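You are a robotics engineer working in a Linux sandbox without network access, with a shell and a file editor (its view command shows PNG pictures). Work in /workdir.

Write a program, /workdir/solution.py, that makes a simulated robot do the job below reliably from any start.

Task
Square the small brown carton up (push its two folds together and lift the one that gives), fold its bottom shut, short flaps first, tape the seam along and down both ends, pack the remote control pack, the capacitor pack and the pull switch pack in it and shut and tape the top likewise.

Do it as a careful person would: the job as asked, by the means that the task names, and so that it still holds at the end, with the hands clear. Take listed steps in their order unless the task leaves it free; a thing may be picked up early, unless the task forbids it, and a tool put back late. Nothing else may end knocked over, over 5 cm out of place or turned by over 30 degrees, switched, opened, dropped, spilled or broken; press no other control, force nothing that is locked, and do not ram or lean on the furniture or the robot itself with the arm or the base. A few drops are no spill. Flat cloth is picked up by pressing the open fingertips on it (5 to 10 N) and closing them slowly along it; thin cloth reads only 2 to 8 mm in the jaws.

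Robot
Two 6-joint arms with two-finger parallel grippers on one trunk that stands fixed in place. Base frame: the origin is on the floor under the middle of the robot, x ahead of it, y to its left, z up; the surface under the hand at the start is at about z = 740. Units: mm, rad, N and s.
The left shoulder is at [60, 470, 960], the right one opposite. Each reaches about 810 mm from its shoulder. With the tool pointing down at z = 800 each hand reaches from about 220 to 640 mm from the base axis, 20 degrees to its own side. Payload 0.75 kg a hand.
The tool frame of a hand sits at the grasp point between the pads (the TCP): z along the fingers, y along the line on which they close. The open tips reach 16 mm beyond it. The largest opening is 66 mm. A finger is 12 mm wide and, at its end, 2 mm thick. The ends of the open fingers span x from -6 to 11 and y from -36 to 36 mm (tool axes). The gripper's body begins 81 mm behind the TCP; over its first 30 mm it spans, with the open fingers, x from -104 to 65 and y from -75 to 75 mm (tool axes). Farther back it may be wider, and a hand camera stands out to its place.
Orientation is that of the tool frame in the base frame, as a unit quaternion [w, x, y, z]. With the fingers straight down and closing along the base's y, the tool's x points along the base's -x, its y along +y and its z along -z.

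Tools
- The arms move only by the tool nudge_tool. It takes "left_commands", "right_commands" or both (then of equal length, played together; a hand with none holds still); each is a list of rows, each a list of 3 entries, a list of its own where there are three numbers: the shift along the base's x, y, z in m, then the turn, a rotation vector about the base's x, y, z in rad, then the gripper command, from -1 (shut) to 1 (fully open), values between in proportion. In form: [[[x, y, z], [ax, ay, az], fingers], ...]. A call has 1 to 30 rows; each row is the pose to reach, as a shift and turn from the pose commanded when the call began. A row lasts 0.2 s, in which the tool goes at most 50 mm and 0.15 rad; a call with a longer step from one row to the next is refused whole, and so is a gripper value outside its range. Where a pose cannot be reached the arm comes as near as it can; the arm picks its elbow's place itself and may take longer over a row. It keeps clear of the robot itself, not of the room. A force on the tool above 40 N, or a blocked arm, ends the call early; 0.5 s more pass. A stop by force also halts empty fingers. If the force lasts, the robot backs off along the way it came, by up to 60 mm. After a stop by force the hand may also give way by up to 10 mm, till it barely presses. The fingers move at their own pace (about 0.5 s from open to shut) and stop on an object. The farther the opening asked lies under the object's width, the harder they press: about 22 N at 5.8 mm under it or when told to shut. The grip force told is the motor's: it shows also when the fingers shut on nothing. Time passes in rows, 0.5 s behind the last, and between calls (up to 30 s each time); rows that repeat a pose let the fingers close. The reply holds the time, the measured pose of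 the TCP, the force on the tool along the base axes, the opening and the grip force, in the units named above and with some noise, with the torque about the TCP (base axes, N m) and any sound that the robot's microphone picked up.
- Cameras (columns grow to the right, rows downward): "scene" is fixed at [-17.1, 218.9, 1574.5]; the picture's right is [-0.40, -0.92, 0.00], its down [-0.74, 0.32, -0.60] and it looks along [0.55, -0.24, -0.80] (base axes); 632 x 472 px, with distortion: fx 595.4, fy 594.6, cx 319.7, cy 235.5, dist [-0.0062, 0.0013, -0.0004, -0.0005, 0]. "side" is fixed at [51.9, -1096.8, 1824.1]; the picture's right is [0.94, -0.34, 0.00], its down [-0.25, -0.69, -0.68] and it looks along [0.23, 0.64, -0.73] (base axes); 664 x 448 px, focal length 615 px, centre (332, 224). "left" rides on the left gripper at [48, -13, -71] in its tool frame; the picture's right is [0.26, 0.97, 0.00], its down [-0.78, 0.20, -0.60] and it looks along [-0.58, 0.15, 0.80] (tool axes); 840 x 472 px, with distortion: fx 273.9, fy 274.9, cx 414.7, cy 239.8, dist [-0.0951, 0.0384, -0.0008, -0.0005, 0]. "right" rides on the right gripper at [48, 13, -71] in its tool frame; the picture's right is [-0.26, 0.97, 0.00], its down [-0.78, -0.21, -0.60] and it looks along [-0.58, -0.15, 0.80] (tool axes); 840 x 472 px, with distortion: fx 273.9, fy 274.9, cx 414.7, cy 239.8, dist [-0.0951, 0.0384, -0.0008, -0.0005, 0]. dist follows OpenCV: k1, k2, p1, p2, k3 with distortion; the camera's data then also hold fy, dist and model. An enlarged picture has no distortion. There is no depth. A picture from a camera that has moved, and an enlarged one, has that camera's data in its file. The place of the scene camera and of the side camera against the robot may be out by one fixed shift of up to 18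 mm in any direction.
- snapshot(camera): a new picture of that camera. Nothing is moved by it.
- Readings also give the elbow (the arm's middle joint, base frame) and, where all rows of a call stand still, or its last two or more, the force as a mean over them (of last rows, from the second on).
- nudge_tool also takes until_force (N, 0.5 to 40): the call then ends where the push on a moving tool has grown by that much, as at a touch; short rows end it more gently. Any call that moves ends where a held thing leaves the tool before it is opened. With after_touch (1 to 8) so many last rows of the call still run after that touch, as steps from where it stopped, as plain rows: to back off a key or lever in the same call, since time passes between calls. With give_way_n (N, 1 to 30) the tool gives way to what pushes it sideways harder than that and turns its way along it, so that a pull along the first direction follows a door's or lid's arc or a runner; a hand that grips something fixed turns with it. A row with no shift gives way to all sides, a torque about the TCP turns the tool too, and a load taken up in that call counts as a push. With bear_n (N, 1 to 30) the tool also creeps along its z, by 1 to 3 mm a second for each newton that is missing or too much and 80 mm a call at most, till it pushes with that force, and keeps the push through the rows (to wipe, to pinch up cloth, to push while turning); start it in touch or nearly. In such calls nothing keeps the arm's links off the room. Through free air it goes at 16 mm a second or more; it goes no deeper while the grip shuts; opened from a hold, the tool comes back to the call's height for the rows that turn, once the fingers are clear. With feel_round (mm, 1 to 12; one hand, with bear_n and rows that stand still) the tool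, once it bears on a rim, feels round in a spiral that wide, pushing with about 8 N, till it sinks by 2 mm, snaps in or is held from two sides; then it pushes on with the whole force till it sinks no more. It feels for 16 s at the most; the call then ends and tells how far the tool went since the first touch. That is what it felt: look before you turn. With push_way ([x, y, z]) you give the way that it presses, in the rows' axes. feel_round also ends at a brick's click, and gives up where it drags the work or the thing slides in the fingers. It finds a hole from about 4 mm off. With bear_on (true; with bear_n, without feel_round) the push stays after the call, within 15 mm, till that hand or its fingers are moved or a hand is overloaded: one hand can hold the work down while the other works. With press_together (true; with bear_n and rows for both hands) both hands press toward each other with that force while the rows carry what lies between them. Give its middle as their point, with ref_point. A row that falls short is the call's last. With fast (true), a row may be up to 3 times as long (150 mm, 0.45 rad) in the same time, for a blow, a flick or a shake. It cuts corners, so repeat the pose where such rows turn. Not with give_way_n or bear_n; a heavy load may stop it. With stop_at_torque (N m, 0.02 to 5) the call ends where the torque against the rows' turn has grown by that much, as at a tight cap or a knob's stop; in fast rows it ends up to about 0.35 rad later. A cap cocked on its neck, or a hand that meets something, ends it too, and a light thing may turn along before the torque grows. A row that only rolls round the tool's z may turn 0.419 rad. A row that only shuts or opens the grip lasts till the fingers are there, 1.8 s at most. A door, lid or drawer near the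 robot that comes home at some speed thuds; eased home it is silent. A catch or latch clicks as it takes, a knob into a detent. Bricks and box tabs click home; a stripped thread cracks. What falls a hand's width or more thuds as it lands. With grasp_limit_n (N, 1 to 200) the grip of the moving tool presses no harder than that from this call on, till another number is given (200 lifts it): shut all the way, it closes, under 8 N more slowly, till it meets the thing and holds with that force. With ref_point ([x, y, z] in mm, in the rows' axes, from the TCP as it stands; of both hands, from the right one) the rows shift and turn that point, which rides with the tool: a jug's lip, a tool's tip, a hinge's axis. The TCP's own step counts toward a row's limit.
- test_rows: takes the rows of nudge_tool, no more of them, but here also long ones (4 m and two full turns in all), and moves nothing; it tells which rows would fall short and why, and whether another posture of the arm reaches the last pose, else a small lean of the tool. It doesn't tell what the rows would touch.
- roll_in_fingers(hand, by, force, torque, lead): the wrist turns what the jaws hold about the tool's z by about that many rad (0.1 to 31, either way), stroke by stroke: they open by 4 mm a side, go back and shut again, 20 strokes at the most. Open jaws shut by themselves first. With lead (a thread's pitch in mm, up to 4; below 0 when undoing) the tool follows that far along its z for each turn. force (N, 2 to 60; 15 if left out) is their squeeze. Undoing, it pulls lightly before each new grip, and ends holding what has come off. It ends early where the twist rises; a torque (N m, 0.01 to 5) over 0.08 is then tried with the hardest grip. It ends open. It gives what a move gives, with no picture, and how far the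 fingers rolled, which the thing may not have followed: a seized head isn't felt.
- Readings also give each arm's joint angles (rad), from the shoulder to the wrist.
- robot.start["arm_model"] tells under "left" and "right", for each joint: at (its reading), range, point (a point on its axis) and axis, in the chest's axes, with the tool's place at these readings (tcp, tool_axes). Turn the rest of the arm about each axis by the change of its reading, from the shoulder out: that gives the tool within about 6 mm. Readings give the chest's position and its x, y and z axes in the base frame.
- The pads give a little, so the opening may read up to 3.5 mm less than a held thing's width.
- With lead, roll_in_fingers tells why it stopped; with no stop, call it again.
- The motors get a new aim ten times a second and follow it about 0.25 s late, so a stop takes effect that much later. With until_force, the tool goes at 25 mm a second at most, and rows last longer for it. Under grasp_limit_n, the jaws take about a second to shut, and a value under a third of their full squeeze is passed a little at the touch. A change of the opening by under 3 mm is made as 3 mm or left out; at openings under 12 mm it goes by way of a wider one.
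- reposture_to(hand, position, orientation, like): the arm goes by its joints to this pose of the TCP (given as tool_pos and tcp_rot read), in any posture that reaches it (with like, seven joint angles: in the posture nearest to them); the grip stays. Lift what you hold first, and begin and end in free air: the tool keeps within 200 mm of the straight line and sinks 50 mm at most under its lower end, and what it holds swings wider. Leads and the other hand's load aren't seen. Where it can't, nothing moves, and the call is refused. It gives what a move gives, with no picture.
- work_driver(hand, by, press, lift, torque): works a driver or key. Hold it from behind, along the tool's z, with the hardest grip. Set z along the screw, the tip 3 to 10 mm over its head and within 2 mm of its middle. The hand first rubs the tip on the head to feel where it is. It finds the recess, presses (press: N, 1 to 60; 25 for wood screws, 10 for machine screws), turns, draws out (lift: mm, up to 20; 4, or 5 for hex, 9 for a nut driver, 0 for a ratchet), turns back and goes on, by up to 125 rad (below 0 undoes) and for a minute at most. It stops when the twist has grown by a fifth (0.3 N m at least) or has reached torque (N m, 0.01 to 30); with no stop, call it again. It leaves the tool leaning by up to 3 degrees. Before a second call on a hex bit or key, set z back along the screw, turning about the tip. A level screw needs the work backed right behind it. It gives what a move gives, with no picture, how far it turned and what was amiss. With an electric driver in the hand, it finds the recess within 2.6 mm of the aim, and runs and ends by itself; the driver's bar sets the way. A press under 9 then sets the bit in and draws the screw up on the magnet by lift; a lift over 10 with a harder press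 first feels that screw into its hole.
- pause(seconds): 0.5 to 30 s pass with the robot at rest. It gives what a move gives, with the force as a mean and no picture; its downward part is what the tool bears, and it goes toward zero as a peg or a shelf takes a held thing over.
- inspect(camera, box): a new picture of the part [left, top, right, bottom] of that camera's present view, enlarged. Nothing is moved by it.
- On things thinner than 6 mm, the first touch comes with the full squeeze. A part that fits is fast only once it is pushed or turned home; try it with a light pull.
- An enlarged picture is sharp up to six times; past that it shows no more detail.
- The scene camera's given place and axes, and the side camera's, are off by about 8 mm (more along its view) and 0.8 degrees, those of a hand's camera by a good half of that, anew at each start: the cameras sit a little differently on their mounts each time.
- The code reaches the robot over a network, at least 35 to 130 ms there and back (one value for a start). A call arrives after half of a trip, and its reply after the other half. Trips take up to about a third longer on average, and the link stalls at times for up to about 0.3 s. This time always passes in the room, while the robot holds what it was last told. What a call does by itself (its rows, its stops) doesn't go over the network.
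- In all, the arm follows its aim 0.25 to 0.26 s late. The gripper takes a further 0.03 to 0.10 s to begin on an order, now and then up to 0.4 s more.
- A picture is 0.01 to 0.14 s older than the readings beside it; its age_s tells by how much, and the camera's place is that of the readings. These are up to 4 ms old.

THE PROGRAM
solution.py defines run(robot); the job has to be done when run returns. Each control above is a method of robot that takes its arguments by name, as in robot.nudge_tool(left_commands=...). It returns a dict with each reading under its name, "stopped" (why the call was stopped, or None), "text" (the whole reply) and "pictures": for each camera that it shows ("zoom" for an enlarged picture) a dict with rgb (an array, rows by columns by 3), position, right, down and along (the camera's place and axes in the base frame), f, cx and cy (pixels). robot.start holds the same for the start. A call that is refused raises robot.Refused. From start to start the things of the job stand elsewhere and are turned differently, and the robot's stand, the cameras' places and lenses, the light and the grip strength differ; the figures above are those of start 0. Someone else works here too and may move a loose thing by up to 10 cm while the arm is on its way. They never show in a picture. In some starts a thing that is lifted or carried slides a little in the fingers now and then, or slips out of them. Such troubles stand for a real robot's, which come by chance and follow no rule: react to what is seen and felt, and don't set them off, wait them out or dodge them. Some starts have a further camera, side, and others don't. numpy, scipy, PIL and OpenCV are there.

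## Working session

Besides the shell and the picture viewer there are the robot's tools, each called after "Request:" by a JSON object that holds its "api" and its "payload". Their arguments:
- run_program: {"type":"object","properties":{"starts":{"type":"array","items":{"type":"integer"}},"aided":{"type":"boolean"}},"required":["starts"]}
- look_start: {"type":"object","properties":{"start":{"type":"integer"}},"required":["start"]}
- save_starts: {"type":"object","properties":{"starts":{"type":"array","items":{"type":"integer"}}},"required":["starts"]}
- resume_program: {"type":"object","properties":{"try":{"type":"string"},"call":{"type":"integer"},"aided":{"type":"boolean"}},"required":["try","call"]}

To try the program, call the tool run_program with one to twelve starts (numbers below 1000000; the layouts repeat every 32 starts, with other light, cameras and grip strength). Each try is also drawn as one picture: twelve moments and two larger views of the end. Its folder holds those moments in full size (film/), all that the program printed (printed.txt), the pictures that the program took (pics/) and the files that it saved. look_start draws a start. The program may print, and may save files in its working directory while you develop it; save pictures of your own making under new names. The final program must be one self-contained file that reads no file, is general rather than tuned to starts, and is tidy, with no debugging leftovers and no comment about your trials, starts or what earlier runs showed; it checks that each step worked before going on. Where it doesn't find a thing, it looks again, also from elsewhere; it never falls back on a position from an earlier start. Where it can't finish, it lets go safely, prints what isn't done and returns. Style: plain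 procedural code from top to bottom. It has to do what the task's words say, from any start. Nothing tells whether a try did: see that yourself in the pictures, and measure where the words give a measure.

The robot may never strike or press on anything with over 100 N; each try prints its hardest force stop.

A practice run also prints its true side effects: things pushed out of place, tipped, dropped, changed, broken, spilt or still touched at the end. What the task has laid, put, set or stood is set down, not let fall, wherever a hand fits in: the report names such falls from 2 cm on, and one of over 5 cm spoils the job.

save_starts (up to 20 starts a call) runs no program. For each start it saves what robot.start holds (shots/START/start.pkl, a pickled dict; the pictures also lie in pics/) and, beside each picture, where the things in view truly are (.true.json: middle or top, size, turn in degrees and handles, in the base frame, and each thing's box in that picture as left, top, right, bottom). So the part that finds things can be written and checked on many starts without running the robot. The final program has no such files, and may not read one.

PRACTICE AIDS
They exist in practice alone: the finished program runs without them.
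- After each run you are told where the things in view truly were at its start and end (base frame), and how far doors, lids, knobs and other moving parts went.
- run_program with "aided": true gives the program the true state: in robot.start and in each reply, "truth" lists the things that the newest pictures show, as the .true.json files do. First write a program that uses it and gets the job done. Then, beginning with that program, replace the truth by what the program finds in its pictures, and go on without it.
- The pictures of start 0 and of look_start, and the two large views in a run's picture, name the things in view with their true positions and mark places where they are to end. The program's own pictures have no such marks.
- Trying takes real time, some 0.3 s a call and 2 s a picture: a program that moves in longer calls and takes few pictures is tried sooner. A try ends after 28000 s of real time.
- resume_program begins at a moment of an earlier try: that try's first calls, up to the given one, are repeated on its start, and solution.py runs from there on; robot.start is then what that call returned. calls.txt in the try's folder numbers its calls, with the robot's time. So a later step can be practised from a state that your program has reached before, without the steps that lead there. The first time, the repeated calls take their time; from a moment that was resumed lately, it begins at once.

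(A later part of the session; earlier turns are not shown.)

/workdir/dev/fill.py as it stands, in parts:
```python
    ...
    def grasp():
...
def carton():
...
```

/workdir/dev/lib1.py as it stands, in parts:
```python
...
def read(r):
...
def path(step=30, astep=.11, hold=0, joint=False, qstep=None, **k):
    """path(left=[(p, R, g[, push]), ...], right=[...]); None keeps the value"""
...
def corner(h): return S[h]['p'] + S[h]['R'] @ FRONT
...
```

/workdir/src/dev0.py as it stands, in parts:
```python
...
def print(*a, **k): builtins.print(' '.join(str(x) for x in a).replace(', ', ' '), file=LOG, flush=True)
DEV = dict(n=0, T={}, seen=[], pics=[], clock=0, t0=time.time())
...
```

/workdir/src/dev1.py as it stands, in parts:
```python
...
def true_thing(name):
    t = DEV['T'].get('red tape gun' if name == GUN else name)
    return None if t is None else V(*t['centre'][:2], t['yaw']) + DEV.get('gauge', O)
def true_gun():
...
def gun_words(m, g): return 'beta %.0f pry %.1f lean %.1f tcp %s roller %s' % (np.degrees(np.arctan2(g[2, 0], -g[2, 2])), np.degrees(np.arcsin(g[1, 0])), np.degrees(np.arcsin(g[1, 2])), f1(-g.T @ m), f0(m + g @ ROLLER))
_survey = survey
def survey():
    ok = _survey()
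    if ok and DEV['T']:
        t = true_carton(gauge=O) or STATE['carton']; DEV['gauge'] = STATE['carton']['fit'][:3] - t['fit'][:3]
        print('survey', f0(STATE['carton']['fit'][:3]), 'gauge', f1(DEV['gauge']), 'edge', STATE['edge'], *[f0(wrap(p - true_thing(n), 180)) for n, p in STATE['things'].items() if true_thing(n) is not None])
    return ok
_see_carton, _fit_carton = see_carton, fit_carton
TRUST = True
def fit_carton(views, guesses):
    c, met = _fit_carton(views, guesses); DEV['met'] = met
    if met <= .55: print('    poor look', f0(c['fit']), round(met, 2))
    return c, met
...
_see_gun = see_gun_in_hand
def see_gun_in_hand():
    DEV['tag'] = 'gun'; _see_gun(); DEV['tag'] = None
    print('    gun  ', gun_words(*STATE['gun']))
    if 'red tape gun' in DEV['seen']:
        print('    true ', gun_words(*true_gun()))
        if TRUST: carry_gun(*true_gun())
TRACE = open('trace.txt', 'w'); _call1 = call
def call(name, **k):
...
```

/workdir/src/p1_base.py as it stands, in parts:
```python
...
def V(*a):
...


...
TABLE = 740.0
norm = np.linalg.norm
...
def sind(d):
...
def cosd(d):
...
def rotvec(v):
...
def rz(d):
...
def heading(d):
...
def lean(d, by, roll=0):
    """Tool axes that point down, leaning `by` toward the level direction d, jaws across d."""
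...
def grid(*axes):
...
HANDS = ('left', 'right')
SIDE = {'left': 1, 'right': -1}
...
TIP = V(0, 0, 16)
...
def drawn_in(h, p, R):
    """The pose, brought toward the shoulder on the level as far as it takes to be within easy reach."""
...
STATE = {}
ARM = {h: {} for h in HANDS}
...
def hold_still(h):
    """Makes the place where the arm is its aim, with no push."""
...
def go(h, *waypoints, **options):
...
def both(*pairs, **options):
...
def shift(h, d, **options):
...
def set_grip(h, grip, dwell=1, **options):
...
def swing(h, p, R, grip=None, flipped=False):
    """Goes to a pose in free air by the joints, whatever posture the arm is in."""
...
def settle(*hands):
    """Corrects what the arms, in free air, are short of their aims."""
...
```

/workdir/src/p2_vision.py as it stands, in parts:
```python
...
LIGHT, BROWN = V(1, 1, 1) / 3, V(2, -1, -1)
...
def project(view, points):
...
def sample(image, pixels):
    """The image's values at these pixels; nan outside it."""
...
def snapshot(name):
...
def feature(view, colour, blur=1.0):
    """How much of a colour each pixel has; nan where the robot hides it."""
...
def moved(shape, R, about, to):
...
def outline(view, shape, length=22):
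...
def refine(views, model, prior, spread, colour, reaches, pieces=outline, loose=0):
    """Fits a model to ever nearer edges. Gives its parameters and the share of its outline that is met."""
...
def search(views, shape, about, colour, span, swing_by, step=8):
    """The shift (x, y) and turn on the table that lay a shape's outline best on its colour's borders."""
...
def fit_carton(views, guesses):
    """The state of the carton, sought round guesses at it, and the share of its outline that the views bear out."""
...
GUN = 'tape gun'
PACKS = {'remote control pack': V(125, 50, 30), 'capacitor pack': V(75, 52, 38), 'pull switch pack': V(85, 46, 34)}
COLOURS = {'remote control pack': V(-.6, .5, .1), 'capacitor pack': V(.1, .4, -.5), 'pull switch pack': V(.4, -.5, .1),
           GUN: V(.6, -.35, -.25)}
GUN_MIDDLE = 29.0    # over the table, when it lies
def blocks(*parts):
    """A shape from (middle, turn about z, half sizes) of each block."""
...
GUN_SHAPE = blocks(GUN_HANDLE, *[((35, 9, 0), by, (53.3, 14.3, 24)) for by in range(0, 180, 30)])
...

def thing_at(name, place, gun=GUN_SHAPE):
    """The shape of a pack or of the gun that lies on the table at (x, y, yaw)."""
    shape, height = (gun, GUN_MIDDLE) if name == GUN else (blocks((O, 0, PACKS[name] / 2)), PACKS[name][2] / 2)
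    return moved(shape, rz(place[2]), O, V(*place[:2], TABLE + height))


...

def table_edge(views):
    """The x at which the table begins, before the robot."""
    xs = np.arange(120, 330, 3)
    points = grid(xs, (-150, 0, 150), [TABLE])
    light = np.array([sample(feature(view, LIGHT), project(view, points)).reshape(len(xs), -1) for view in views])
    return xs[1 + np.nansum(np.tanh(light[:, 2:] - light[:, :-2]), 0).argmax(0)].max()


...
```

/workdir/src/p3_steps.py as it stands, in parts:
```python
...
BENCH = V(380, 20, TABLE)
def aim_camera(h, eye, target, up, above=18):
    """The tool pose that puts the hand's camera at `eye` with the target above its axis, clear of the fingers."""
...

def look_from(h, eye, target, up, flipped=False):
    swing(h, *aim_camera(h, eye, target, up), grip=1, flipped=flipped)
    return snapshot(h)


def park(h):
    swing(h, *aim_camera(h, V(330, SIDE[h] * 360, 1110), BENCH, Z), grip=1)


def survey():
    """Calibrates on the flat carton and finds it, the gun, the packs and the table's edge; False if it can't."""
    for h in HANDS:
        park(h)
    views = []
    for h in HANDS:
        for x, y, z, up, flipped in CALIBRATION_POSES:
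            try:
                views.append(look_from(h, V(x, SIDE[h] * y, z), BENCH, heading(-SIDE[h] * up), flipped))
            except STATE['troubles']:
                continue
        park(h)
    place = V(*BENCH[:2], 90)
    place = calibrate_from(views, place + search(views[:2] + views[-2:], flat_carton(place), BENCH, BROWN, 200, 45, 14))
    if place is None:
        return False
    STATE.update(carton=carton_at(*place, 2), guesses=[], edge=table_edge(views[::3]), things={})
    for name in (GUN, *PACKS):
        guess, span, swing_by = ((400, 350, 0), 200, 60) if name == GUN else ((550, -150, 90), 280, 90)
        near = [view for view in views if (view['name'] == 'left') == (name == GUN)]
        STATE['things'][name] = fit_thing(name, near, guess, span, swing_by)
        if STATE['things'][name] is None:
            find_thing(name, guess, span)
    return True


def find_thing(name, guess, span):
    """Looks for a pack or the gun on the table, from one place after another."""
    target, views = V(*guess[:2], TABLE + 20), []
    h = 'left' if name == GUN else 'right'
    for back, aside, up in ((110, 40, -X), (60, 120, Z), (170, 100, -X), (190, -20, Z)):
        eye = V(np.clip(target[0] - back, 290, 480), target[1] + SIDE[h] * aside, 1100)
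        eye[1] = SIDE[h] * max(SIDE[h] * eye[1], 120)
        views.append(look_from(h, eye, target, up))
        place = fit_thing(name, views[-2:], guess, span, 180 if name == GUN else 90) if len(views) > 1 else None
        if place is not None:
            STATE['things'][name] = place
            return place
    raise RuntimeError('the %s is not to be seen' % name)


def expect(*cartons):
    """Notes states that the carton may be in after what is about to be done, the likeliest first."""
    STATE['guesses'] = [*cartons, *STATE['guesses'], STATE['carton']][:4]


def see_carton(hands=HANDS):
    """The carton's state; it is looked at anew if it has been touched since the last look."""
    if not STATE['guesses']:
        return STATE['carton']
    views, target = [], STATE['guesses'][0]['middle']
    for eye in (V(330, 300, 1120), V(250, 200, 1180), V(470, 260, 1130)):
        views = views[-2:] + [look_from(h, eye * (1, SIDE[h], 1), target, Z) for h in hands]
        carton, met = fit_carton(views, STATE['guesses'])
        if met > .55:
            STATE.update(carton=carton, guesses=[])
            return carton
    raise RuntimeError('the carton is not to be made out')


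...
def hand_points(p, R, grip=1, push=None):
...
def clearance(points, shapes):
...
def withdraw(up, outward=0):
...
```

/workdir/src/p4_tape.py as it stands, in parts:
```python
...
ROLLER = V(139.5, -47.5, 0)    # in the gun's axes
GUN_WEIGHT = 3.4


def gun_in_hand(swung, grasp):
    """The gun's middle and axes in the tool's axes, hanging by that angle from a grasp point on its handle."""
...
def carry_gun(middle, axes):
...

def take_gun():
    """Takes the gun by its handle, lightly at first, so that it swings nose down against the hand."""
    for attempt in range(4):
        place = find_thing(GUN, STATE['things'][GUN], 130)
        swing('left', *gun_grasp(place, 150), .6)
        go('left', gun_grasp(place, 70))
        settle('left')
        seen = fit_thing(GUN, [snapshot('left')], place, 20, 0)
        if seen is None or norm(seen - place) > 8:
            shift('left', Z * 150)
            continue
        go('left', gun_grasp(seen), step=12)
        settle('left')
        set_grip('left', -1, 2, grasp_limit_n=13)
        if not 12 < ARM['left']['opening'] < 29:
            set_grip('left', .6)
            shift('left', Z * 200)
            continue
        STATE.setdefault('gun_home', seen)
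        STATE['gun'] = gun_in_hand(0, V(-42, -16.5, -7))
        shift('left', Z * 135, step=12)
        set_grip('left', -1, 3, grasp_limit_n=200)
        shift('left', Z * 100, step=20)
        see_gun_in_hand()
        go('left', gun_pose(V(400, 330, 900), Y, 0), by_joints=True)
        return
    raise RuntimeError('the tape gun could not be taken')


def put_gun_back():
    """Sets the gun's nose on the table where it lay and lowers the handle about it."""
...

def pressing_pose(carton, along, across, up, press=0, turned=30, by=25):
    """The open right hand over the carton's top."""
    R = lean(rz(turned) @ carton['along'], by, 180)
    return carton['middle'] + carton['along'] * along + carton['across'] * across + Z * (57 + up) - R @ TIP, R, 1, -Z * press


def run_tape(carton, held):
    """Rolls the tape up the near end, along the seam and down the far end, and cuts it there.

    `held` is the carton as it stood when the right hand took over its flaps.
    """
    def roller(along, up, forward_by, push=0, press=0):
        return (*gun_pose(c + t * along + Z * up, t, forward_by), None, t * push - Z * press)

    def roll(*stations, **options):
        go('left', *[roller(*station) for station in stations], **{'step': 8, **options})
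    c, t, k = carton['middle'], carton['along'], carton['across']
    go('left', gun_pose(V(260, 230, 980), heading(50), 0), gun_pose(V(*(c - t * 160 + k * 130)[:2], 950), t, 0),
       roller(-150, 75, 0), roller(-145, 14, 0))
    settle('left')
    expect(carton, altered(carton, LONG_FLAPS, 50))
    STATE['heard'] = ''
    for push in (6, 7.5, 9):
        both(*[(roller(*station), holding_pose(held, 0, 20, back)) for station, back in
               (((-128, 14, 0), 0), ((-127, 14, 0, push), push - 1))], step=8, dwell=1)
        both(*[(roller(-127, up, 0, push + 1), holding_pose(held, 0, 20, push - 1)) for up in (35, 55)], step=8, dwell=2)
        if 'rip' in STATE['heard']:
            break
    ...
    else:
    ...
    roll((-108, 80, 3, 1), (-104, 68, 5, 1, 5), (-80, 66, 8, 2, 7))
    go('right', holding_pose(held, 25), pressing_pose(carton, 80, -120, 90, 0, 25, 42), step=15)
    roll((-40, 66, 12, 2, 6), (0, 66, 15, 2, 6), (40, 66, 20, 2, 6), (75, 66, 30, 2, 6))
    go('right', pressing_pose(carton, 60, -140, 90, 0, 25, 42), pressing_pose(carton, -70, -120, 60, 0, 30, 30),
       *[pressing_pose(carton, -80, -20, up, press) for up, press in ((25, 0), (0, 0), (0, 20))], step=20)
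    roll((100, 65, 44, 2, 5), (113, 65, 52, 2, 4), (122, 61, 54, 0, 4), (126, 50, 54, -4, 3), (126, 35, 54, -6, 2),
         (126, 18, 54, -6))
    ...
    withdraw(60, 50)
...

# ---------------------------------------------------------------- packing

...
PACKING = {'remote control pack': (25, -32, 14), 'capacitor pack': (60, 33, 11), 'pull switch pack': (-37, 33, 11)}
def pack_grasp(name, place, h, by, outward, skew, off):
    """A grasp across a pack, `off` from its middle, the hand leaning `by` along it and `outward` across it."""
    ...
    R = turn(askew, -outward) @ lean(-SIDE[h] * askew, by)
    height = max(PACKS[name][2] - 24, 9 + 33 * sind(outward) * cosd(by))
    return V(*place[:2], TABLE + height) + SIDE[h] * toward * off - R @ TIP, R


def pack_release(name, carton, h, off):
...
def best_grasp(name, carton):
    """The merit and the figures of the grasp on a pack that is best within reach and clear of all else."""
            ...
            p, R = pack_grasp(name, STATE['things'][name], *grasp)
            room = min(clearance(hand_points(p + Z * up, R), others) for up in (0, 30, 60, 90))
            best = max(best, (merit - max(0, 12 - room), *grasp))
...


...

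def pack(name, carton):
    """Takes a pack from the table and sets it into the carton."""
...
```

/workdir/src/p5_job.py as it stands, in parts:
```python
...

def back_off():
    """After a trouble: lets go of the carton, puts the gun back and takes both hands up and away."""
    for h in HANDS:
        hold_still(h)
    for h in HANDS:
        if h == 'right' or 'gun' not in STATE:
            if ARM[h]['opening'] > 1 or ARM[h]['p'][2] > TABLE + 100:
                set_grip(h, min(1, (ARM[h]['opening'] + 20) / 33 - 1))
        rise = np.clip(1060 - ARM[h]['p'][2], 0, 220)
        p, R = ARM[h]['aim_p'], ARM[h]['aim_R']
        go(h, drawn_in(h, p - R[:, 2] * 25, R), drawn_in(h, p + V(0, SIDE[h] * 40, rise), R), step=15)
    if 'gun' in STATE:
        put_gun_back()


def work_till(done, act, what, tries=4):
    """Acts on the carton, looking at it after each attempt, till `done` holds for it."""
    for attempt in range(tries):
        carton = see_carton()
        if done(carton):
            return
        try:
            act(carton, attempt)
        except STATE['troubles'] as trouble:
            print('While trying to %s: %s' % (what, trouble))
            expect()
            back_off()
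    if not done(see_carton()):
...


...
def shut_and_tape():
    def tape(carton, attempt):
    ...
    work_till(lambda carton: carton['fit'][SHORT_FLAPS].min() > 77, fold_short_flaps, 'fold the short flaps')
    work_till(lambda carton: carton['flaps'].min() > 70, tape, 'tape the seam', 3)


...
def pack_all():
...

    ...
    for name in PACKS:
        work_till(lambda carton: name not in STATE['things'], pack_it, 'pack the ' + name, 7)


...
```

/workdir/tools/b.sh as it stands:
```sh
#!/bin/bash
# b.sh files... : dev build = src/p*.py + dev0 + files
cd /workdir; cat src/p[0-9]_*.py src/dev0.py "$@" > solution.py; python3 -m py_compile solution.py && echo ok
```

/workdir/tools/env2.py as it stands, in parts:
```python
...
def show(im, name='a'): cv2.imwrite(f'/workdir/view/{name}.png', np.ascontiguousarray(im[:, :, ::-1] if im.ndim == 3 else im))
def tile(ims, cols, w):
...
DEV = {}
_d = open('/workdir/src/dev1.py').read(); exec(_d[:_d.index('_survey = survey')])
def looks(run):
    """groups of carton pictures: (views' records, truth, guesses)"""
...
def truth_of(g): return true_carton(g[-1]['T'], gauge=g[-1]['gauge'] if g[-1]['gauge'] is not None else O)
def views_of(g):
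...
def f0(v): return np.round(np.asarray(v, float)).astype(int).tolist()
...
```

```bash
cd /workdir; cat > /tmp/t1.py <<'E'
exec(open('/workdir/tools/env2.py').read())
for run in sorted(glob.glob('runs/069*')+glob.glob('runs/070*')):
  run=os.path.basename(run); done=set()
  for g in looks(run):
    if g[0]['step'] not in ('put_gun_back','shove') or (g[0]['step'],g[0]['n']//300) in done: continue
    done.add((g[0]['step'],g[0]['n']//300))
    views=views_of(g); carton,met=fit_carton(views,STATE['guesses']); c,t,k=carton['middle'],carton['along'],carton['across']
    def con(v,pts):
        b=sample(feature(v,BROWN),project(v,pts[:,None]+np.array([-58,-48,-10,-5,5,10,48,58])[:,None]*k))
        return b[:,2:6].mean(1)-np.nanmean(b[:,[0,1,6,7]],1)
    top=c+Z*54+np.linspace(-100,100,9)[:,None]*t
    o=[f0(np.nan_to_num(np.fmax(*[con(v,top) for v in views]))*10)]
    for v,s in zip(views,(1,-1)): o.append(f0(np.nan_to_num(con(v,c+t*113.5*s+(52-np.arange(8,70,8))[:,None]*Z))*10))
    print(run,g[0]['step'][:5],*[''.join('%2d'%x for x in a)+' |' for a in o])
E
python3 /tmp/t1.py 2>/dev/null
```

```text
069_start11 put_g 1010101010101010 9 |  1 1 1 1 1 1 1 2 | 111212121111 7 2 |
069_start11 shove  8 8 8 91010101010 |  7 7 7 7 7 7 6 1 |  9 9 9 9 9 9 6 0 |
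069_start23 put_g 101010101010 9 9 9 |  0 0 0 0 0 0 0 0 |  9 9 91010 9 0 0 |
069_start23 shove  8 7 7 8 8 8 9 910 |  0 0 0 0 0 0 0 0 |  7 7 7 6 6 6 5 1 |
069_start26 put_g 101010101010101010 |  0 0 0 0 3 3 3 3 | 10 9 9 9 9 9 7 2 |
069_start26 shove  7 7 7 8 8 9 9 9 9 |  8 8 8 8 8 8 4 0 |  8 8 8 7 7 7 6 1 |
069_start6 put_g 101010101010 9 9 9 |  1 0 1 0 0 0 0 0 | 11 9 9 9 9 8 6 2 |
069_start6 shove  9 8 8 9 9 9101010 |  0 0 0 0 0 0 0 0 |  8 8 8 8 7 7 6 0 |
070_start0 put_g 101010101010101010 |  5 3 1 0 0 0 0 0 | 101010101010 7 2 |
070_start0 shove  8 8 8 8 9 9 91010 |  8 7 0 0 0 0 0 0 |  7 7 7 7 7 6 5 1 |
070_start14 put_g 101010101010 9 9 9 |  3 2 2 2 2 2 2 1 | 111110101010 6 1 |
070_start14 shove  8 8 8 9 9 9101010 |  9 8 8 8 8 8 7 1 |  8 8 8 8 8 7 5 1 |
070_start14 put_g  9 9 9 9 9 9 9 9 9 |  1 0 0 1 2 3 3 3 |  7 6 6 6 6 5 5 4 |
070_start17 put_g  7 8 8 8 810121110 |  0 1 0 0 0 0 0 0 |  6 7 6 6 7 6 4 0 |
070_start17 shove  8 8 8 81011111210 |  0 0 0 0 0 0 0 0 |  6 6 5 5 4 4 3-1 |
070_start19 put_g 101010101010101010 |  0 0 0 0 0 0 0 0 | 1010101010 9 4 1 |
070_start19 shove  8 8 8 8 9 9 91010 |  0 0 0 0 0 0 0 0 |  8 7 7 7 7 7 5 1 |
070_start24 put_g 1010101010 910 9 9 |  0 0 0 0 1 0 0 0 |  9 9101010 9 6 2 |
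070_start24 shove  8 8 8 8 9 9 9 9 9 |  9 8 8 8 3 0 0 0 |  8 8 7 7 7 7 6 2 |
070_start24 put_g 1110 9 9 9 9 9 9 9 |  5 4 3 3 3 3 3 3 |  9 7 7 6 6 5 4 3 |
070_start5 put_g 101010101010101010 |  3 3 3 3 2 2 2 1 | 1010101010 9 6 1 |
070_start5 shove  8 7 7 7 8 8 9 910 |  8 8 8 8 8 8 5 0 |  7 7 7 6 6 6 5 1 |
070_start5 put_g 101010 9 9 9 9 9 9 |  2 1 1 2 2 2 2 2 |  4 4 3 3 3 3 2 2 |
```

```bash
cd /workdir; cat > /tmp/t1.py <<'E'
exec(open('/workdir/tools/env2.py').read())
ims=[]
for run in ('069_start23','069_start6','070_start0','070_start17','070_start19','070_start24','070_start5','070_start14'):
  for g in looks(run):
    if g[0]['step']!='shove': continue
    v=views_of(g)[0]; t=truth_of(g); x,y=project(v,t['middle']+t['along']*113+Z*30).astype(int)
    im=v['rgb'][max(0,y-80):y+70,x-90:x+90]; ims.append(cv2.resize(np.uint8(255*(im/im.max())**.7),(360,300),interpolation=cv2.INTER_CUBIC)); break
show(tile(ims,4,330))
E
python3 /tmp/t1.py 2>/dev/null; for r in 069_start23 069_start6 070_start19 070_start17 070_start0 070_start5; do echo $r; grep "run_tape+\(29\|3[1-6]\)" runs/$r/trace.txt | head -4| sed 's/w[0-9]* //g; s/c\[[^]]*\] z866//' ; done
```

```text
069_start23
213 428 run_tape+29 r[273 -80 934] F[-1 -1 28]  rol[86 -6 69] b45
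214 433 run_tape+31 l[525 147 1029] F[3 1 -1]  rol[126 2 16] b41 rip
215 435 run_tape+36 l[506 131 1045] F[11 -3 -4]  rol[126 4 13] b41
216 437 run_tape+36 l[494 122 1057] F[10 -2 -5]  rol[129 6 14] b41
069_start6
165 337 run_tape+29 r[291 -46 933] F[0 1 25]  rol[88 -5 68] b46
166 342 run_tape+31 l[546 179 1025] F[2 2 -1]  rol[124 -4 13] b45 rip
167 344 run_tape+36 l[527 162 1041] F[11 -2 -4]  rol[124 -3 9] b45
168 345 run_tape+36 l[514 152 1053] F[12 -2 -4]  rol[128 -3 11] b46
070_start19
168 346 run_tape+29 r[284 -53 934] F[-1 0 29]  rol[85 -1 68] b46
169 352 run_tape+31 l[541 175 1028] F[5 2 -2]  rol[124 11 21] b41 rip
170 354 run_tape+36 l[523 158 1044] F[10 -1 -4]  rol[126 11 14] b40 snap
070_start17
166 335 run_tape+29 r[284 -55 934] F[-1 1 24]  rol[78 -4 68] b46
167 341 run_tape+31 l[539 174 1029] F[3 3 -1]  rol[127 13 15] b40 rip
168 343 run_tape+36 l[520 157 1045] F[12 -1 -4]  rol[128 14 11] b39 snap
070_start0
163 331 run_tape+29 r[284 -51 934] F[-1 0 27]  rol[86 -1 68] b48
164 337 run_tape+31 l[533 182 1025] F[3 2 -2]  rol[125 4 13] b46 rip rip
165 339 run_tape+36 l[513 164 1041] F[10 -1 -4]  rol[122 5 11] b47
166 340 run_tape+36 l[501 155 1052] F[10 -1 -5]  rol[126 4 12] b47 snap
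070_start5
165 340 run_tape+29 r[281 -55 934] F[-1 0 24]  rol[75 -4 68] b48
166 345 run_tape+31 l[528 187 1023] F[3 4 -2]  rol[123 3 12] b47 rip rip
167 347 run_tape+36 l[509 168 1040] F[10 0 -5]  rol[124 2 7] b47 snap
418 835 run_tape+29 r[276 -54 861] F[-2 -1 26] c[328 24 40 91 90 90 90 90] z792 rol[79 -3 67] b48
```

View /workdir/view/a.png

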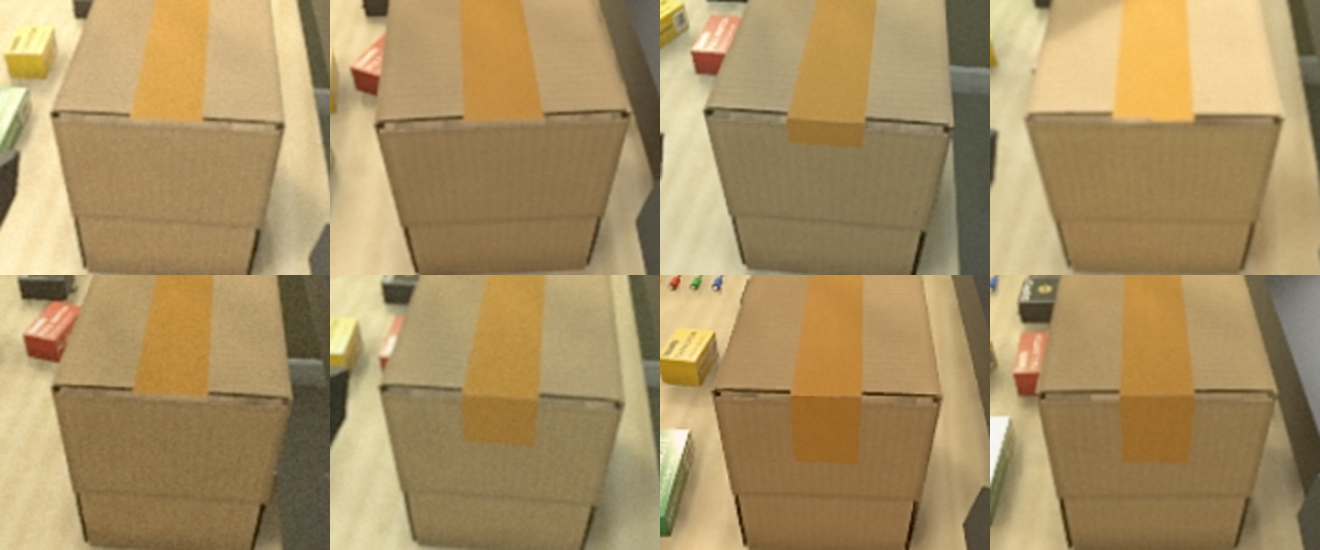

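```bash
cd /workdir
python3 - <<'E'
def sub(p, a, b, n=1):
    s=open(p).read(); assert s.count(a)>=1, (p,a); open(p,'w').write(s.replace(a,b) if n==0 else s.replace(a,b,n))
def between(p,a,b,new):
    s=open(p).read(); i=s.index(a); j=s.index(b,i) if b else len(s); open(p,'w').write(s[:i]+new+s[j:])
P2,P3,P4,P5=['src/'+n for n in ('p2_vision.py','p3_steps.py','p4_tape.py','p5_job.py')]
between(P2,"def thing_at(name","def table_edge",'''def size_of(name, place):
    return PACKS[name][[0, 2, 1]] if place[3] else PACKS[name]


def thing_at(name, place, gun=GUN_SHAPE):
    """The shape of a pack or of the gun that lies on the table at (x, y, yaw, whether on its side)."""
    if name == GUN:
        return moved(gun, rz(place[2]), O, V(*place[:2], TABLE + GUN_MIDDLE))
    half = size_of(name, place) / 2
    return blocks((V(*place[:2], TABLE + half[2]), place[2], half))


def fit_thing(name, views, guess, span, swing_by, sides=None):
    """Where a thing lies, sought that far round a guess; None if the views do not show it."""
    def fit(side):
        x = V(*guess[:3])
        for step, far, by in ((10, span, swing_by), (4, 14, 14)):
            x += search(views, thing_at(name, (*x, side)), V(*x[:2], TABLE), COLOURS[name], far, by, step)
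        x, met, _ = refine(views, lambda x, view: thing_at(name, (*x, side)), x, V(5, 5, 5), COLOURS[name], (5, 3),
                           lambda view, shape: outline(view, shape, 22 if name == GUN else 14))
        return met, (*x, side)
    met, place = max(fit(side) for side in sides or guess[3:])
    return V(*place) if met > .5 else None


''')
sub(P2,"def table_edge(views):",'''def shows_pack(view, carton, name):
    """Whether the pack's colour shows inside the open carton."""
    points = grid(np.arange(-96, 97, 4), np.arange(-64, 65, 4), [-20]) @ rz(carton['yaw']).T + carton['middle']
    tones = sample(feature(view, COLOURS[name]), project(view, points))
    return np.sum(tones > np.nanmedian(tones) + .3) > 50


def taped_points(views, carton, points):
    """At which of these points of the shut carton's middle line a view shows the tape."""
    across = points[:, None] + V(-6, 6, -54, 54)[:, None] * carton['across']
    tones = np.array([sample(feature(view, BROWN), project(view, across)) for view in views])
    return np.any(tones[..., :2].min(2) - np.fmin(tones[..., 2], tones[..., 3]) > .25, 0)


def table_edge(views):''')
between(P3,"def look_from(","def survey",'''def look_from(h, eye, target, up, flipped=False):
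    """A list of the view from there; it is empty if the arm does not get there."""
    try:
        swing(h, *drawn_in(h, *aim_camera(h, eye, target, up)), grip=1, flipped=flipped)
    except STATE['troubles']:
        return []
    return [snapshot(h)]


def park(h):
    swing(h, *aim_camera(h, V(330, SIDE[h] * 360, 1110), BENCH, Z), grip=1)


''')
sub(P3,'''            try:
                views.append(look_from(h, V(x, SIDE[h] * y, z), BENCH, heading(-SIDE[h] * up), flipped))
            except STATE['troubles']:
                continue
''','''            views += look_from(h, V(x, SIDE[h] * y, z), BENCH, heading(-SIDE[h] * up), flipped)
''')
sub(P3,"((400, 350, 0), 200, 60) if name == GUN else ((550, -150, 90), 280, 90)","((400, 350, 0, 0), 200, 60) if name == GUN else ((550, -150, 90, 0), 280, 90)")
between(P3,"def find_thing(","def expect",'''def find_thing(name, guess, span):
    """Looks for a pack or the gun on the table, from one place after another."""
    target, views = V(*guess[:2], TABLE + 20), []
    near, far = HANDS if name == GUN else HANDS[::-1]
    for h, back, aside, up in ((near, 110, 40, -X), (near, 60, 120, Z), (near, 170, 100, -X), (near, -60, 120, Z),
                               (far, 60, 120, Z), (far, -60, 200, Z)):
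        eye = V(np.clip(target[0] - back, 290, 520), SIDE[h] * max(SIDE[h] * target[1] + aside, 120), 1100)
        views += look_from(h, eye, target, up)
        if len(views) > 1:
            place = fit_thing(name, views[-2:], guess, span, *((180,) if name == GUN else (90, (0, 1))))
            if place is not None:
                STATE['things'][name] = place
                return place
    raise RuntimeError('the %s is not to be seen' % name)


''')
between(P3,"    for eye in (V(330, 300, 1120)","    raise RuntimeError('the carton is not to be made out')",'''    for eye in (V(330, 300, 1120), V(430, 270, 1130), V(290, 380, 1060), V(360, 200, 1150)):
        views = views[-2:] + [view for h in hands for view in look_from(h, eye * (1, SIDE[h], 1), target, Z)]
        if views:
            carton, met = fit_carton(views, STATE['guesses'])
            if met > .6:
                STATE.update(carton=carton, guesses=[])
                return carton
''')
between(P4,"def see_gun_in_hand():","def take_gun",'''def held_gun_outline(view, shape):
    """The handle's and the roll's outline, and the near rim of the roll's face."""
    block, local, _ = outline(view, shape, 10)
    rim = [[heading(a + by) * r + (125, 25.5, 24) for by, r in ((-5, 54), (5, 54), (0, 53))] for a in range(120, 225, 10)]
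    return np.r_[block, [0] * len(rim)], np.vstack([local, rim]), np.arange(len(block) + len(rim)) < len(block)


def see_gun_in_hand():
    """Finds how the gun hangs in the left hand."""
    def hanging(x):
        middle, axes = gun_in_hand(x[0], V(x[1], -17, x[2]))
        return rotvec(np.radians([x[3], 0, x[4]])) @ middle, rotvec(np.radians([x[3], 0, x[4]])) @ axes

    def model(x, view):
        middle, axes = hanging(x)
        return moved(HELD_GUN, arm['R'] @ axes, O, arm['p'] + arm['R'] @ middle)
    arm, view = ARM['left'], snapshot('left')
    x, met, _ = max((refine([view], model, V(48, along, along / 4, 0, 0), V(1.5, 6, 3, 1.5, 1.5), V(1, -1, 0),
                            (24, 12, 6, 3), held_gun_outline) for along in (-50, -38, -62)), key=lambda fit: fit[1])
    if met < .4:
        raise RuntimeError('the tape gun does not hang in the hand as it should')
    carry_gun(*hanging(x))


''')
sub(P4,"GUN_WEIGHT = 3.4\n","GUN_WEIGHT = 3.4\nHELD_GUN = blocks(((-90, -16.5, 0), 0, (63, 10, 15)), *[((35, 9, 0), by, (53.8, 7.1, 24)) for by in range(0, 180, 15)])\n")
between(P4,"def pressing_pose(","def run_tape",'''def pressing_pose(carton, along, across, up, press=0, forward=0, turned=30, by=25):
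    """The open right hand over the carton's top."""
    R = lean(rz(turned) @ carton['along'], by, 180)
    tip = carton['middle'] + carton['along'] * along + carton['across'] * across + Z * (57 + up)
    return tip - R @ TIP, R, 1, carton['along'] * forward - Z * press


''')
sub(P4,"pressing_pose(carton, 80, -120, 90, 0, 25, 42)","pressing_pose(carton, 80, -120, 90, turned=25, by=42)")
sub(P4,"pressing_pose(carton, 60, -140, 90, 0, 25, 42), pressing_pose(carton, -70, -120, 60, 0, 30, 30),","pressing_pose(carton, 60, -140, 90, turned=25, by=42), pressing_pose(carton, -70, -120, 60, by=30),")
between(P4,"    roll((100, 65, 44, 2, 5)","# ---------------------------------------------------------------- packing",'''    roll((96, 66, 48, 2, 6), (110, 66, 55, 0, 7))
    lay_far_end(carton, roller)
    roll((160, 30, 30), (170, 80, 30), step=15)
    go('right', pressing_pose(carton, -80, -20, 0), pressing_pose(carton, -80, -20, 25), step=12)
    withdraw(60, 50)


def lay_far_end(carton, roller):
    def roll(*stations, **options):
        both(*[(roller(*station), pressing_pose(carton, -80, -20, 0, 20, -.8 * station[3])) for station in stations], **options)
    push = 9
    roll(*[(112 + 13 * sind(a), 52 + 13 * cosd(a), 55, -push * sind(a) ** 2, push * cosd(a)) for a in (20, 40, 60, 75, 90)],
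         (125, 46, 55, -push), step=2.5, dwell=1)
    roll((125, 14, 55, -push), step=4, dwell=1)
    for forward_by in (44, 38, 32, 26):
        if 'snap' not in STATE['heard']:
            roll((125, 14, forward_by, -7), step=8, dwell=1)


def is_taped(carton):
    """Whether the flaps are shut and the tape runs along the seam and down both ends."""
    if carton['flaps'].min() < 70:
        return False
    c, t = carton['middle'], carton['along']
    views = [look_from(h, V(*(c + SIDE[h] * (t * 250 + carton['across'] * 80))[:2], 1070).clip(230 * X - 999 * Y),
                       c + SIDE[h] * t * 80, Z) for h in HANDS]
    seam = taped_points(sum(views, []), carton, c + Z * 54 + np.linspace(-100, 100, 11)[:, None] * t)
    ends = [taped_points(view, carton, c + SIDE[h] * t * 113.5 + V(40, 30, 22)[:, None] * Z)
            for h, view in zip(HANDS, views) if view]
    return len(ends) == 2 and seam.sum() >= 9 and np.all(ends)


''')
sub(P4,"""       roller(-150, 75, 0), roller(-145, 14, 0))
""","""       roller(-150, 75, 0))
    see_gun_in_hand()
    roll((-145, 14, 0), step=20)
""")
sub(P4,"    height = max(PACKS[name][2] - 24,","    height = max(size_of(name, place)[2] - 24,")
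sub(P4,"            room = min(clearance(hand_points(p + Z * up, R), others) for up in (0, 30, 60, 90))",
"            room = min(clearance(hand_points(p + d, R), others) for d in (O, Z * 30, Z * 60, R @ Z * -35, R @ Z * -80))")
between(P4,"def pack(name, carton):",None,'''def is_packed(name, carton):
    """Whether a pack is in the carton. One that is neither there nor known on the table is sought."""
    if name in STATE['things']:
        return False
    for aside in (-60, -130):
        views = look_from('right', V(carton['middle'][0], carton['middle'][1] + aside, 1120), carton['middle'], Z + Y)
        if any(shows_pack(view, carton, name) for view in views):
            return True
    find_thing(name, V(*STATE['last_held'][:2], 90, 0), 170)
    return False


def pack(name, carton):
    """Takes a pack from the table and sets it into the carton."""
    _, h, *grasp = best_grasp(name, carton)
    place = STATE['things'][name]
    p, R = pack_grasp(name, place, h, *grasp)
    above = drawn_in(h, p + Z * 170 - R[:, 2] * 70, R)
    swing(h, *above, 1)
    go(h, (p - R[:, 2] * 80,))
    settle(h)
    seen = fit_thing(name, [snapshot(h)], place, 20, 10)
    if seen is None or norm(seen - place) > 14:
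        go(h, above)
        park(h)
        find_thing(name, place, 130)
        return
    STATE['things'][name], width = seen, size_of(name, seen)[1]
    p, R = pack_grasp(name, seen, h, *grasp)
    go(h, (p - R[:, 2] * 45, R))
    settle(h)
    go(h, (p,), step=12)
    settle(h)
    set_grip(h, -1, 2, grasp_limit_n=PACKING[name][2])
    if abs(ARM[h]['opening'] - width) > 8:
        raise RuntimeError('the fingers missed the ' + name)
    del STATE['things'][name]
    STATE['pack'] = h, p, R, width
    q, Q = pack_release(name, carton, h, grasp[3])
    shift(h, Z * 60, step=12)
    go(h, drawn_in(h, V(p[0] - 30, p[1] + SIDE[h] * 10, 965), R), drawn_in(h, q + Z * 185, Q), (q + Z * 70,), step=22)
    settle(h)
    expect(carton)
    go(h, (q,), step=10)
    let_go_of_pack()
    go(h, (q + Z * 70,), drawn_in(h, q + Z * 165, Q), step=20)


def let_go_of_pack():
    h, _, _, width = STATE.pop('pack')
    STATE['last_held'] = ARM[h]['p']
    set_grip(h, (width + 7) / 33 - 1, 2)
''')
between(P5,"def back_off():","def work_till",'''def back_off():
    """After a trouble: lets go of the carton, puts back what the hands carry and takes them up and away."""
    def rise(h, to):
        p, R = ARM[h]['aim_p'], ARM[h]['aim_R']
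        go(h, drawn_in(h, p - R[:, 2] * 25, R), drawn_in(h, p + V(0, SIDE[h] * 40, np.clip(to - p[2], 0, 220)), R), step=15)
    for h in HANDS:
        hold_still(h)
    if 'gun' in STATE and ARM['left']['opening'] < 8:
        STATE['things'][GUN][:2] = ARM['left']['p'][:2]
        ARM['left'].update(push_at=O, load=0)
        del STATE['gun']
    if 'pack' in STATE:
        h, p, R, width = STATE['pack']
        if ARM[h]['opening'] > width - 10:
            rise(h, 980)
            go(h, drawn_in(h, V(*p[:2], 965), R), (p + Z * 60,), (p,), step=12)
        let_go_of_pack()
    for h in HANDS:
        if h == 'right' or 'gun' not in STATE:
            if ARM[h]['opening'] > 1 or ARM[h]['p'][2] > TABLE + 100:
                set_grip(h, min(1, (ARM[h]['opening'] + 20) / 33 - 1))
        rise(h, 1060)
    if 'gun' in STATE:
        put_gun_back()


''')
sub(P5,"work_till(lambda carton: carton['flaps'].min() > 70, tape, 'tape the seam', 3)","work_till(is_taped, tape, 'tape the seam')")
sub(P5,"work_till(lambda carton: name not in STATE['things'], pack_it, 'pack the ' + name, 7)","work_till(lambda carton: is_packed(name, carton), pack_it, 'pack the ' + name, 9)")
D='src/dev1.py'
sub(D,"V(*t['centre'][:2], t['yaw']) + DEV.get('gauge', O)","np.r_[V(*t['centre'][:2], t['yaw']) + DEV.get('gauge', O), 0]")
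sub(D,"TRUST = True","TRUST = False")
sub(D,"met <= .55","met <= .6")
sub(D,"print('    gun  ', gun_words(*STATE['gun']))\n    if 'red tape gun' in DEV['seen']:\n        print('    true ', gun_words(*true_gun()))\n        if TRUST: carry_gun(*true_gun())",
"m, g = STATE['gun']; t = true_gun() if 'red tape gun' in DEV['seen'] else None\n    print('    gun', round(np.degrees(np.arctan2(g[2, 0], -g[2, 2]))), f0(-g.T @ m), *(['off', f0((m + g @ ROLLER - t[0] - t[1] @ ROLLER) @ g)] if t else []))")
sub(D,"TRACE = open(","""_taped_points = taped_points
def taped_points(views, carton, points):
    r = _taped_points(views, carton, points)
    if len(points) > 5: print('    seam', r.sum())
    else: print('    end', '+-'[int((points[0] - carton['middle']) @ carton['along'] < 0)], ''.join('.#'[int(x)] for x in _taped_points(views, carton, points[0] + (7 - np.arange(14) * 5)[:, None] * Z)))
    return r
_shows_pack = shows_pack
def shows_pack(view, carton, name):
    r = _shows_pack(view, carton, name); t = DEV['T'].get(name)
    print('    in carton', r, *([f0((V(*t['centre']) - carton['middle']) @ rz(carton['yaw']))] if t else [])); return r
TRACE = open(""")
E
cat tools/dry2.py | head -70
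```

```text
"""dry run of src/p*.py over the layouts: worst reach / clearances per call site"""
import sys, traceback, collections
exec(open('/workdir/tools/env2.py').read()); exec(open('/workdir/tools/body.py').read())
HP = {}
def body(h, a, w, tips=True):
    p, R, J, pts = forward(h, a); k = (h, round(w), tips)
    if k not in HP: HP[k] = handpts(h, w, tips)
    P = [p + HP[k] @ R.T, tube(pts[2], pts[3], 36), tube(pts[0], pts[2], 42)]
    if h == 'left' and 'gun' in STATE: P.append(p + (STATE['gun'][0] + GUNPTS @ STATE['gun'][1].T) @ R.T)
    return np.vstack(P)
WORST = collections.OrderedDict(); CUR = {}
def site():
    f = sys._getframe(2); out = []
    while f:
        n = f.f_code.co_filename
        if 'src/p' in n and 'p1_' not in n and f.f_code.co_name not in ('look_from', 'approach', 'work_till', '<lambda>', '<listcomp>', 'bring_to', 'run', 'roll'): out.append('%s:%d' % (f.f_code.co_name, f.f_lineno))
        f = f.f_back
    return ' < '.join(out[:2])
def note(s, k, v):
    w = WORST.setdefault(s, {})
    if k not in w or v < w[k][0]: w[k] = (v, CUR['s'])
def check(s, seqs, free):
    n = len(next(iter(seqs.values()))); others = obstacles(GUN if 'gun' in STATE or 'take_gun:5' in s else CUR.get('pack') if s.startswith('pack:') else None) + [CUR['leaf']]
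    cart = (STATE['guesses'] or [STATE['carton']])[0]['shape']
    for i in sorted(set(np.linspace(0, n-1, min(n, 12 if free else 7)).astype(int))):
        A = {h: seqs[h][i] if h in seqs else ARM[h]['aim'] for h in HANDS}
        P = {h: body(h, A[h], ARM[h]['opening']) for h in HANDS}
        note(s, 'gap', gap(P['left'][::2], P['right'][::2]))
        for h in seqs:
            q = P[h]; a = A[h]; p, R, J, pts = forward(h, a); st = q[(q[:, 0] < 150) & (abs(q[:, 1]) < 330)]
            if not s.startswith('put_gun_back'): note(s, 'tab', q[:, 2].min() - 740)
            if len(st): note(s, 'stand', st[:, 2].min() - 833)
            if pts[3][0] < 200 and abs(pts[3][1]) < 380: note(s, 'wristz', pts[3][2] - 935)
            note(s, h[0] + 'D', 600 - norm(pts[3] - pts[0]))
            if not free: note(s, h[0] + 'J5', abs(np.degrees(a[4])))
            note(s, h[0] + 'lim', np.degrees(min((a - JOINT_MIN)[[0,1,3,4,5]].min(), (JOINT_MAX - a).min())))
            low = q[q[:, 2] < 1020]
            if len(low):
                if 'why' in pat and any(x in s for x in pat):
                    for nm, sh in [('cart', cart)] + [('thing%d' % j, o) for j, o in enumerate(others)]:
                        for b in range(len(sh[0])):
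                            out = np.abs((low - sh[0][b]) @ sh[1][b]) - sh[2][b]; dd = norm(out.clip(0), axis=1) + out.max(1).clip(None, 0); j = dd.argmin()
                            if dd[j] < 4: print(CUR['s'], s, CUR.get('pack'), h, 'row', i, nm, b, 'd %.1f' % dd[j], 'tool', ((low[j] - p) @ R).round(), 'at', low[j].round(), 'carton', STATE['carton']['fit'][:3].round())
                note(s, 'things', clearance(low, others)); note(s, 'CART' if free else 'cart', clearance(low, [cart]))
def land(h, a, **k):
    set_aim(h, a, **k); ARM[h].update(read=a, p=ARM[h]['aim_p'], R=ARM[h]['aim_R'])
def play(rows, **o):
    s = site(); check(s, {h: [r[0] for r in rows[h]] for h in rows}, False); CUR['t'] += .2*len(next(iter(rows.values()))) + .8
    for h in rows:
        a, g, push = rows[h][-1]; land(h, a, grip=g, push=push); ARM[h]['opening'] = 33*(g+1)
        if g == -1 and ('take_gun' in s or 'gun' in STATE and h == 'left'): ARM[h]['opening'] = 18
        if g == -1 and s.startswith('pack:'): ARM[h]['opening'] = 48
    if 'run_tape' in s: STATE['heard'] += 'rip' + (' snap' if 'gun' in STATE and CUR.setdefault('rt', 0) > 9 else ''); CUR['rt'] = CUR.get('rt', 0) + 1
    else: CUR['rt'] = 0
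def reposture(h, a, trail):
    a0 = ARM[h].get('aim', a)
    if 'carton' in STATE: check(site(), {h: [a0 + (a - a0)*u for u in np.linspace(0, 1, 12)]}, True)
    CUR['t'] += 1.5 + np.abs(a - a0).max()
    land(h, a, command=tool(h, a), trail=trail, trim=np.zeros(6), push=O); return {'stopped': None}
def wait(t): CUR['t'] += t
def snapshot(h): CUR['t'] += .3; CUR['pics'] += 1; return None
def fit_carton(views, guesses): return guesses[0], 1
def fit_thing(name, views, guess, *a): return STATE['things'][name]
def back_off(): raise
_pack = pack
def pack(name, carton): CUR['log'] += ' %s%s' % (carton['fit'][:2].round().astype(int), np.round(best_grasp(name, carton)[0])) + '%s%d/%d/%d/%d' % (best_grasp(name, carton)[1][0], *best_grasp(name, carton)[2:]); CUR['pack'] = name; _pack(name, carton)
_view_of = view_of
def survey():
    d, T = CUR['shot']; th = {GUN: T.get('red tape gun', shot(25)[1]['red tape gun'] if CUR['s'] > 23 else dict(centre=[410, 380], yaw=10)), **{n: T[n] for n in PACKS}}
    STATE.update(carton=carton_at(*flat_truth(T), 2), guesses=[], edge=CUR['edge'], things={n: V(*t['centre'][:2], t['yaw']) for n, t in th.items()})
```

```bash
cd /workdir; python3 - <<'E'
p='tools/dry2.py'; s=open(p).read()
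s=s.replace("V(*t['centre'][:2], t['yaw']) for n","V(*t['centre'][:2], t['yaw'], 0) for n")
s=s.replace("def back_off(): raise\n","""def back_off(): raise
def see_gun_in_hand(): carry_gun(*gun_in_hand(48, V(-51, -17, -12.5)))
def taped_points(views, carton, points): return np.ones(len(points), bool)
def shows_pack(*a): return True
_look_from = look_from
def look_from(*a):
    r = _look_from(*a)
    if not r: print('no look', CUR['s'], sys._getframe(1).f_code.co_name, a[0], a[1].round(), a[2].round())
    return r
""")
s=s.replace("CUR['opening']","CUR['opening']").replace("ARM[h]['opening'] = 48","ARM[h]['opening'] = 49")
s=s.replace("if 'run_tape' in s:","if 'run_tape' in s or 'lay_far' in s:")
open(p,'w').write(s)
E
tail -22 tools/dry2.py | cut -c1-260; OMP_NUM_THREADS=1 python3 tools/dry2.py 24 0 19 2>&1 | cut -c1-200
```

```text
def pack(name, carton): CUR['log'] += ' %s%s' % (carton['fit'][:2].round().astype(int), np.round(best_grasp(name, carton)[0])) + '%s%d/%d/%d/%d' % (best_grasp(name, carton)[1][0], *best_grasp(name, carton)[2:]); CUR['pack'] = name; _pack(name, carton)
_view_of = view_of
def survey():
    d, T = CUR['shot']; th = {GUN: T.get('red tape gun', shot(25)[1]['red tape gun'] if CUR['s'] > 23 else dict(centre=[410, 380], yaw=10)), **{n: T[n] for n in PACKS}}
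    STATE.update(carton=carton_at(*flat_truth(T), 2), guesses=[], edge=CUR['edge'], things={n: V(*t['centre'][:2], t['yaw'], 0) for n, t in th.items()})
    L = [t for n, t in T.items() if 'leaflet' in n or 'easel' in n]
    CUR['leaf'] = (V(*(L[0]['centre'] if L else (STATE['things']['remote control pack'][0] + 175, STATE['things']['remote control pack'][1] + 70, 873)))[None], (rz(L[0]['yaw'] + 90 if L else 0) @ ry(36))[None], V(3, 210, 164)[None])
    for h in HANDS: park(h)
    return True
class Rb:
    class Refused(Exception): pass
args = [a for a in sys.argv[1:] if a.isdigit()]; pat = [a for a in sys.argv[1:] if not a.isdigit()]
for s in [int(a) for a in args] or range(25):
    CUR.update(s=s, shot=shot(s), t=0, pics=0, log='', edge=200); Rb.start = CUR['shot'][0]
    try: run(Rb)
    except Exception as e:
        tb = traceback.extract_tb(e.__traceback__); print(s, 'FAIL', repr(e)[:150], ' '.join('%s:%d' % (f.name, f.lineno) for f in tb[-7:]))
    if args: print(s, 'time', round(CUR['t']), 'pics', CUR['pics'], 'turn', turning_place() if 0 else '', 'tape', taping_place(), CUR['log'])
LIM = dict(gap=25, tab=8, stand=15, wristz=0, lD=18, rD=18, lJ5=18, rJ5=18, llim=4, rlim=4, things=12, CART=15, cart=-1e9 if 'cart' not in pat else 3)
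for s, w in WORST.items():
    bad = ['%s %.0f@%d' % (k, *v) for k, v in w.items() if v[0] < LIM[k]]
    if bad and (not [p for p in pat if p not in ('cart', 'why')] or any(p in s for p in pat)): print(s.ljust(44), ' '.join(bad))
24 time 852 pics 54 turn  tape [334.5  25.   42. ]  [300  10]9.0r37/0/12/10 [300  10]12.0r22/0/0/12 [300  10]12.0r22/0/0/-20
0 time 827 pics 52 turn  tape [334.5  25.   42. ]  [362 -40]4.0r37/13/12/10 [362 -40]12.0r22/0/0/12 [362 -40]12.0r22/0/0/-20
19 time 858 pics 54 turn  tape [334.5  25.   42. ]  [330  10]7.0r37/7/12/10 [330  10]11.0r22/7/0/12 [330  10]12.0r22/0/0/-20
open_carton:198 < square_up:54               tab -0@24
open_carton:202 < square_up:54               tab 4@19
open_carton:203 < square_up:54               tab -0@24
open_carton:208 < square_up:54               tab -0@24 things 11@0
open_carton:211 < square_up:54               tab 5@24
open_carton:213 < square_up:54               tab 5@24
take_gun:70 < tape:67                        tab 7@0 things 10@0
take_gun:72 < tape:67                        tab 7@0 things 10@0
run_tape:143 < tape:68                       gap 23@24
run_tape:144 < tape:68                       gap 14@24
pack:261 < pack_it:97                        tab 4@0
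pack:263 < pack_it:97                        tab 4@0
```

```bash
cd /workdir; tools/b.sh src/dev1.py; cat > tools/brief.sh <<'E'
#!/bin/bash
# brief.sh run: compact logs
cd /workdir; for R in runs/$1_*; do echo "== $R"; cat $R/log.txt | grep -v "^    carton.*m0.[0-9]*$" | sed -E 's/^([0-9]+) ([a-z_]+) call ([0-9]+) t [0-9]+.*/\2@\3/; s/^ +/ /; s/slide_flat/sl/; s/open_carton/op/; s/quarter_turn/q/; s/fold_short_flaps/sh/; s/fold_long_flaps/lo/; s/take_gun/tk/; s/run_tape/tp/; s/put_gun_back/pb/; s/spread_long_flaps/sp/' | tr '\n' ' ' | cut -c1-${W:-1800}; echo; done
E
chmod +x tools/brief.sh
```

```text
ok
```

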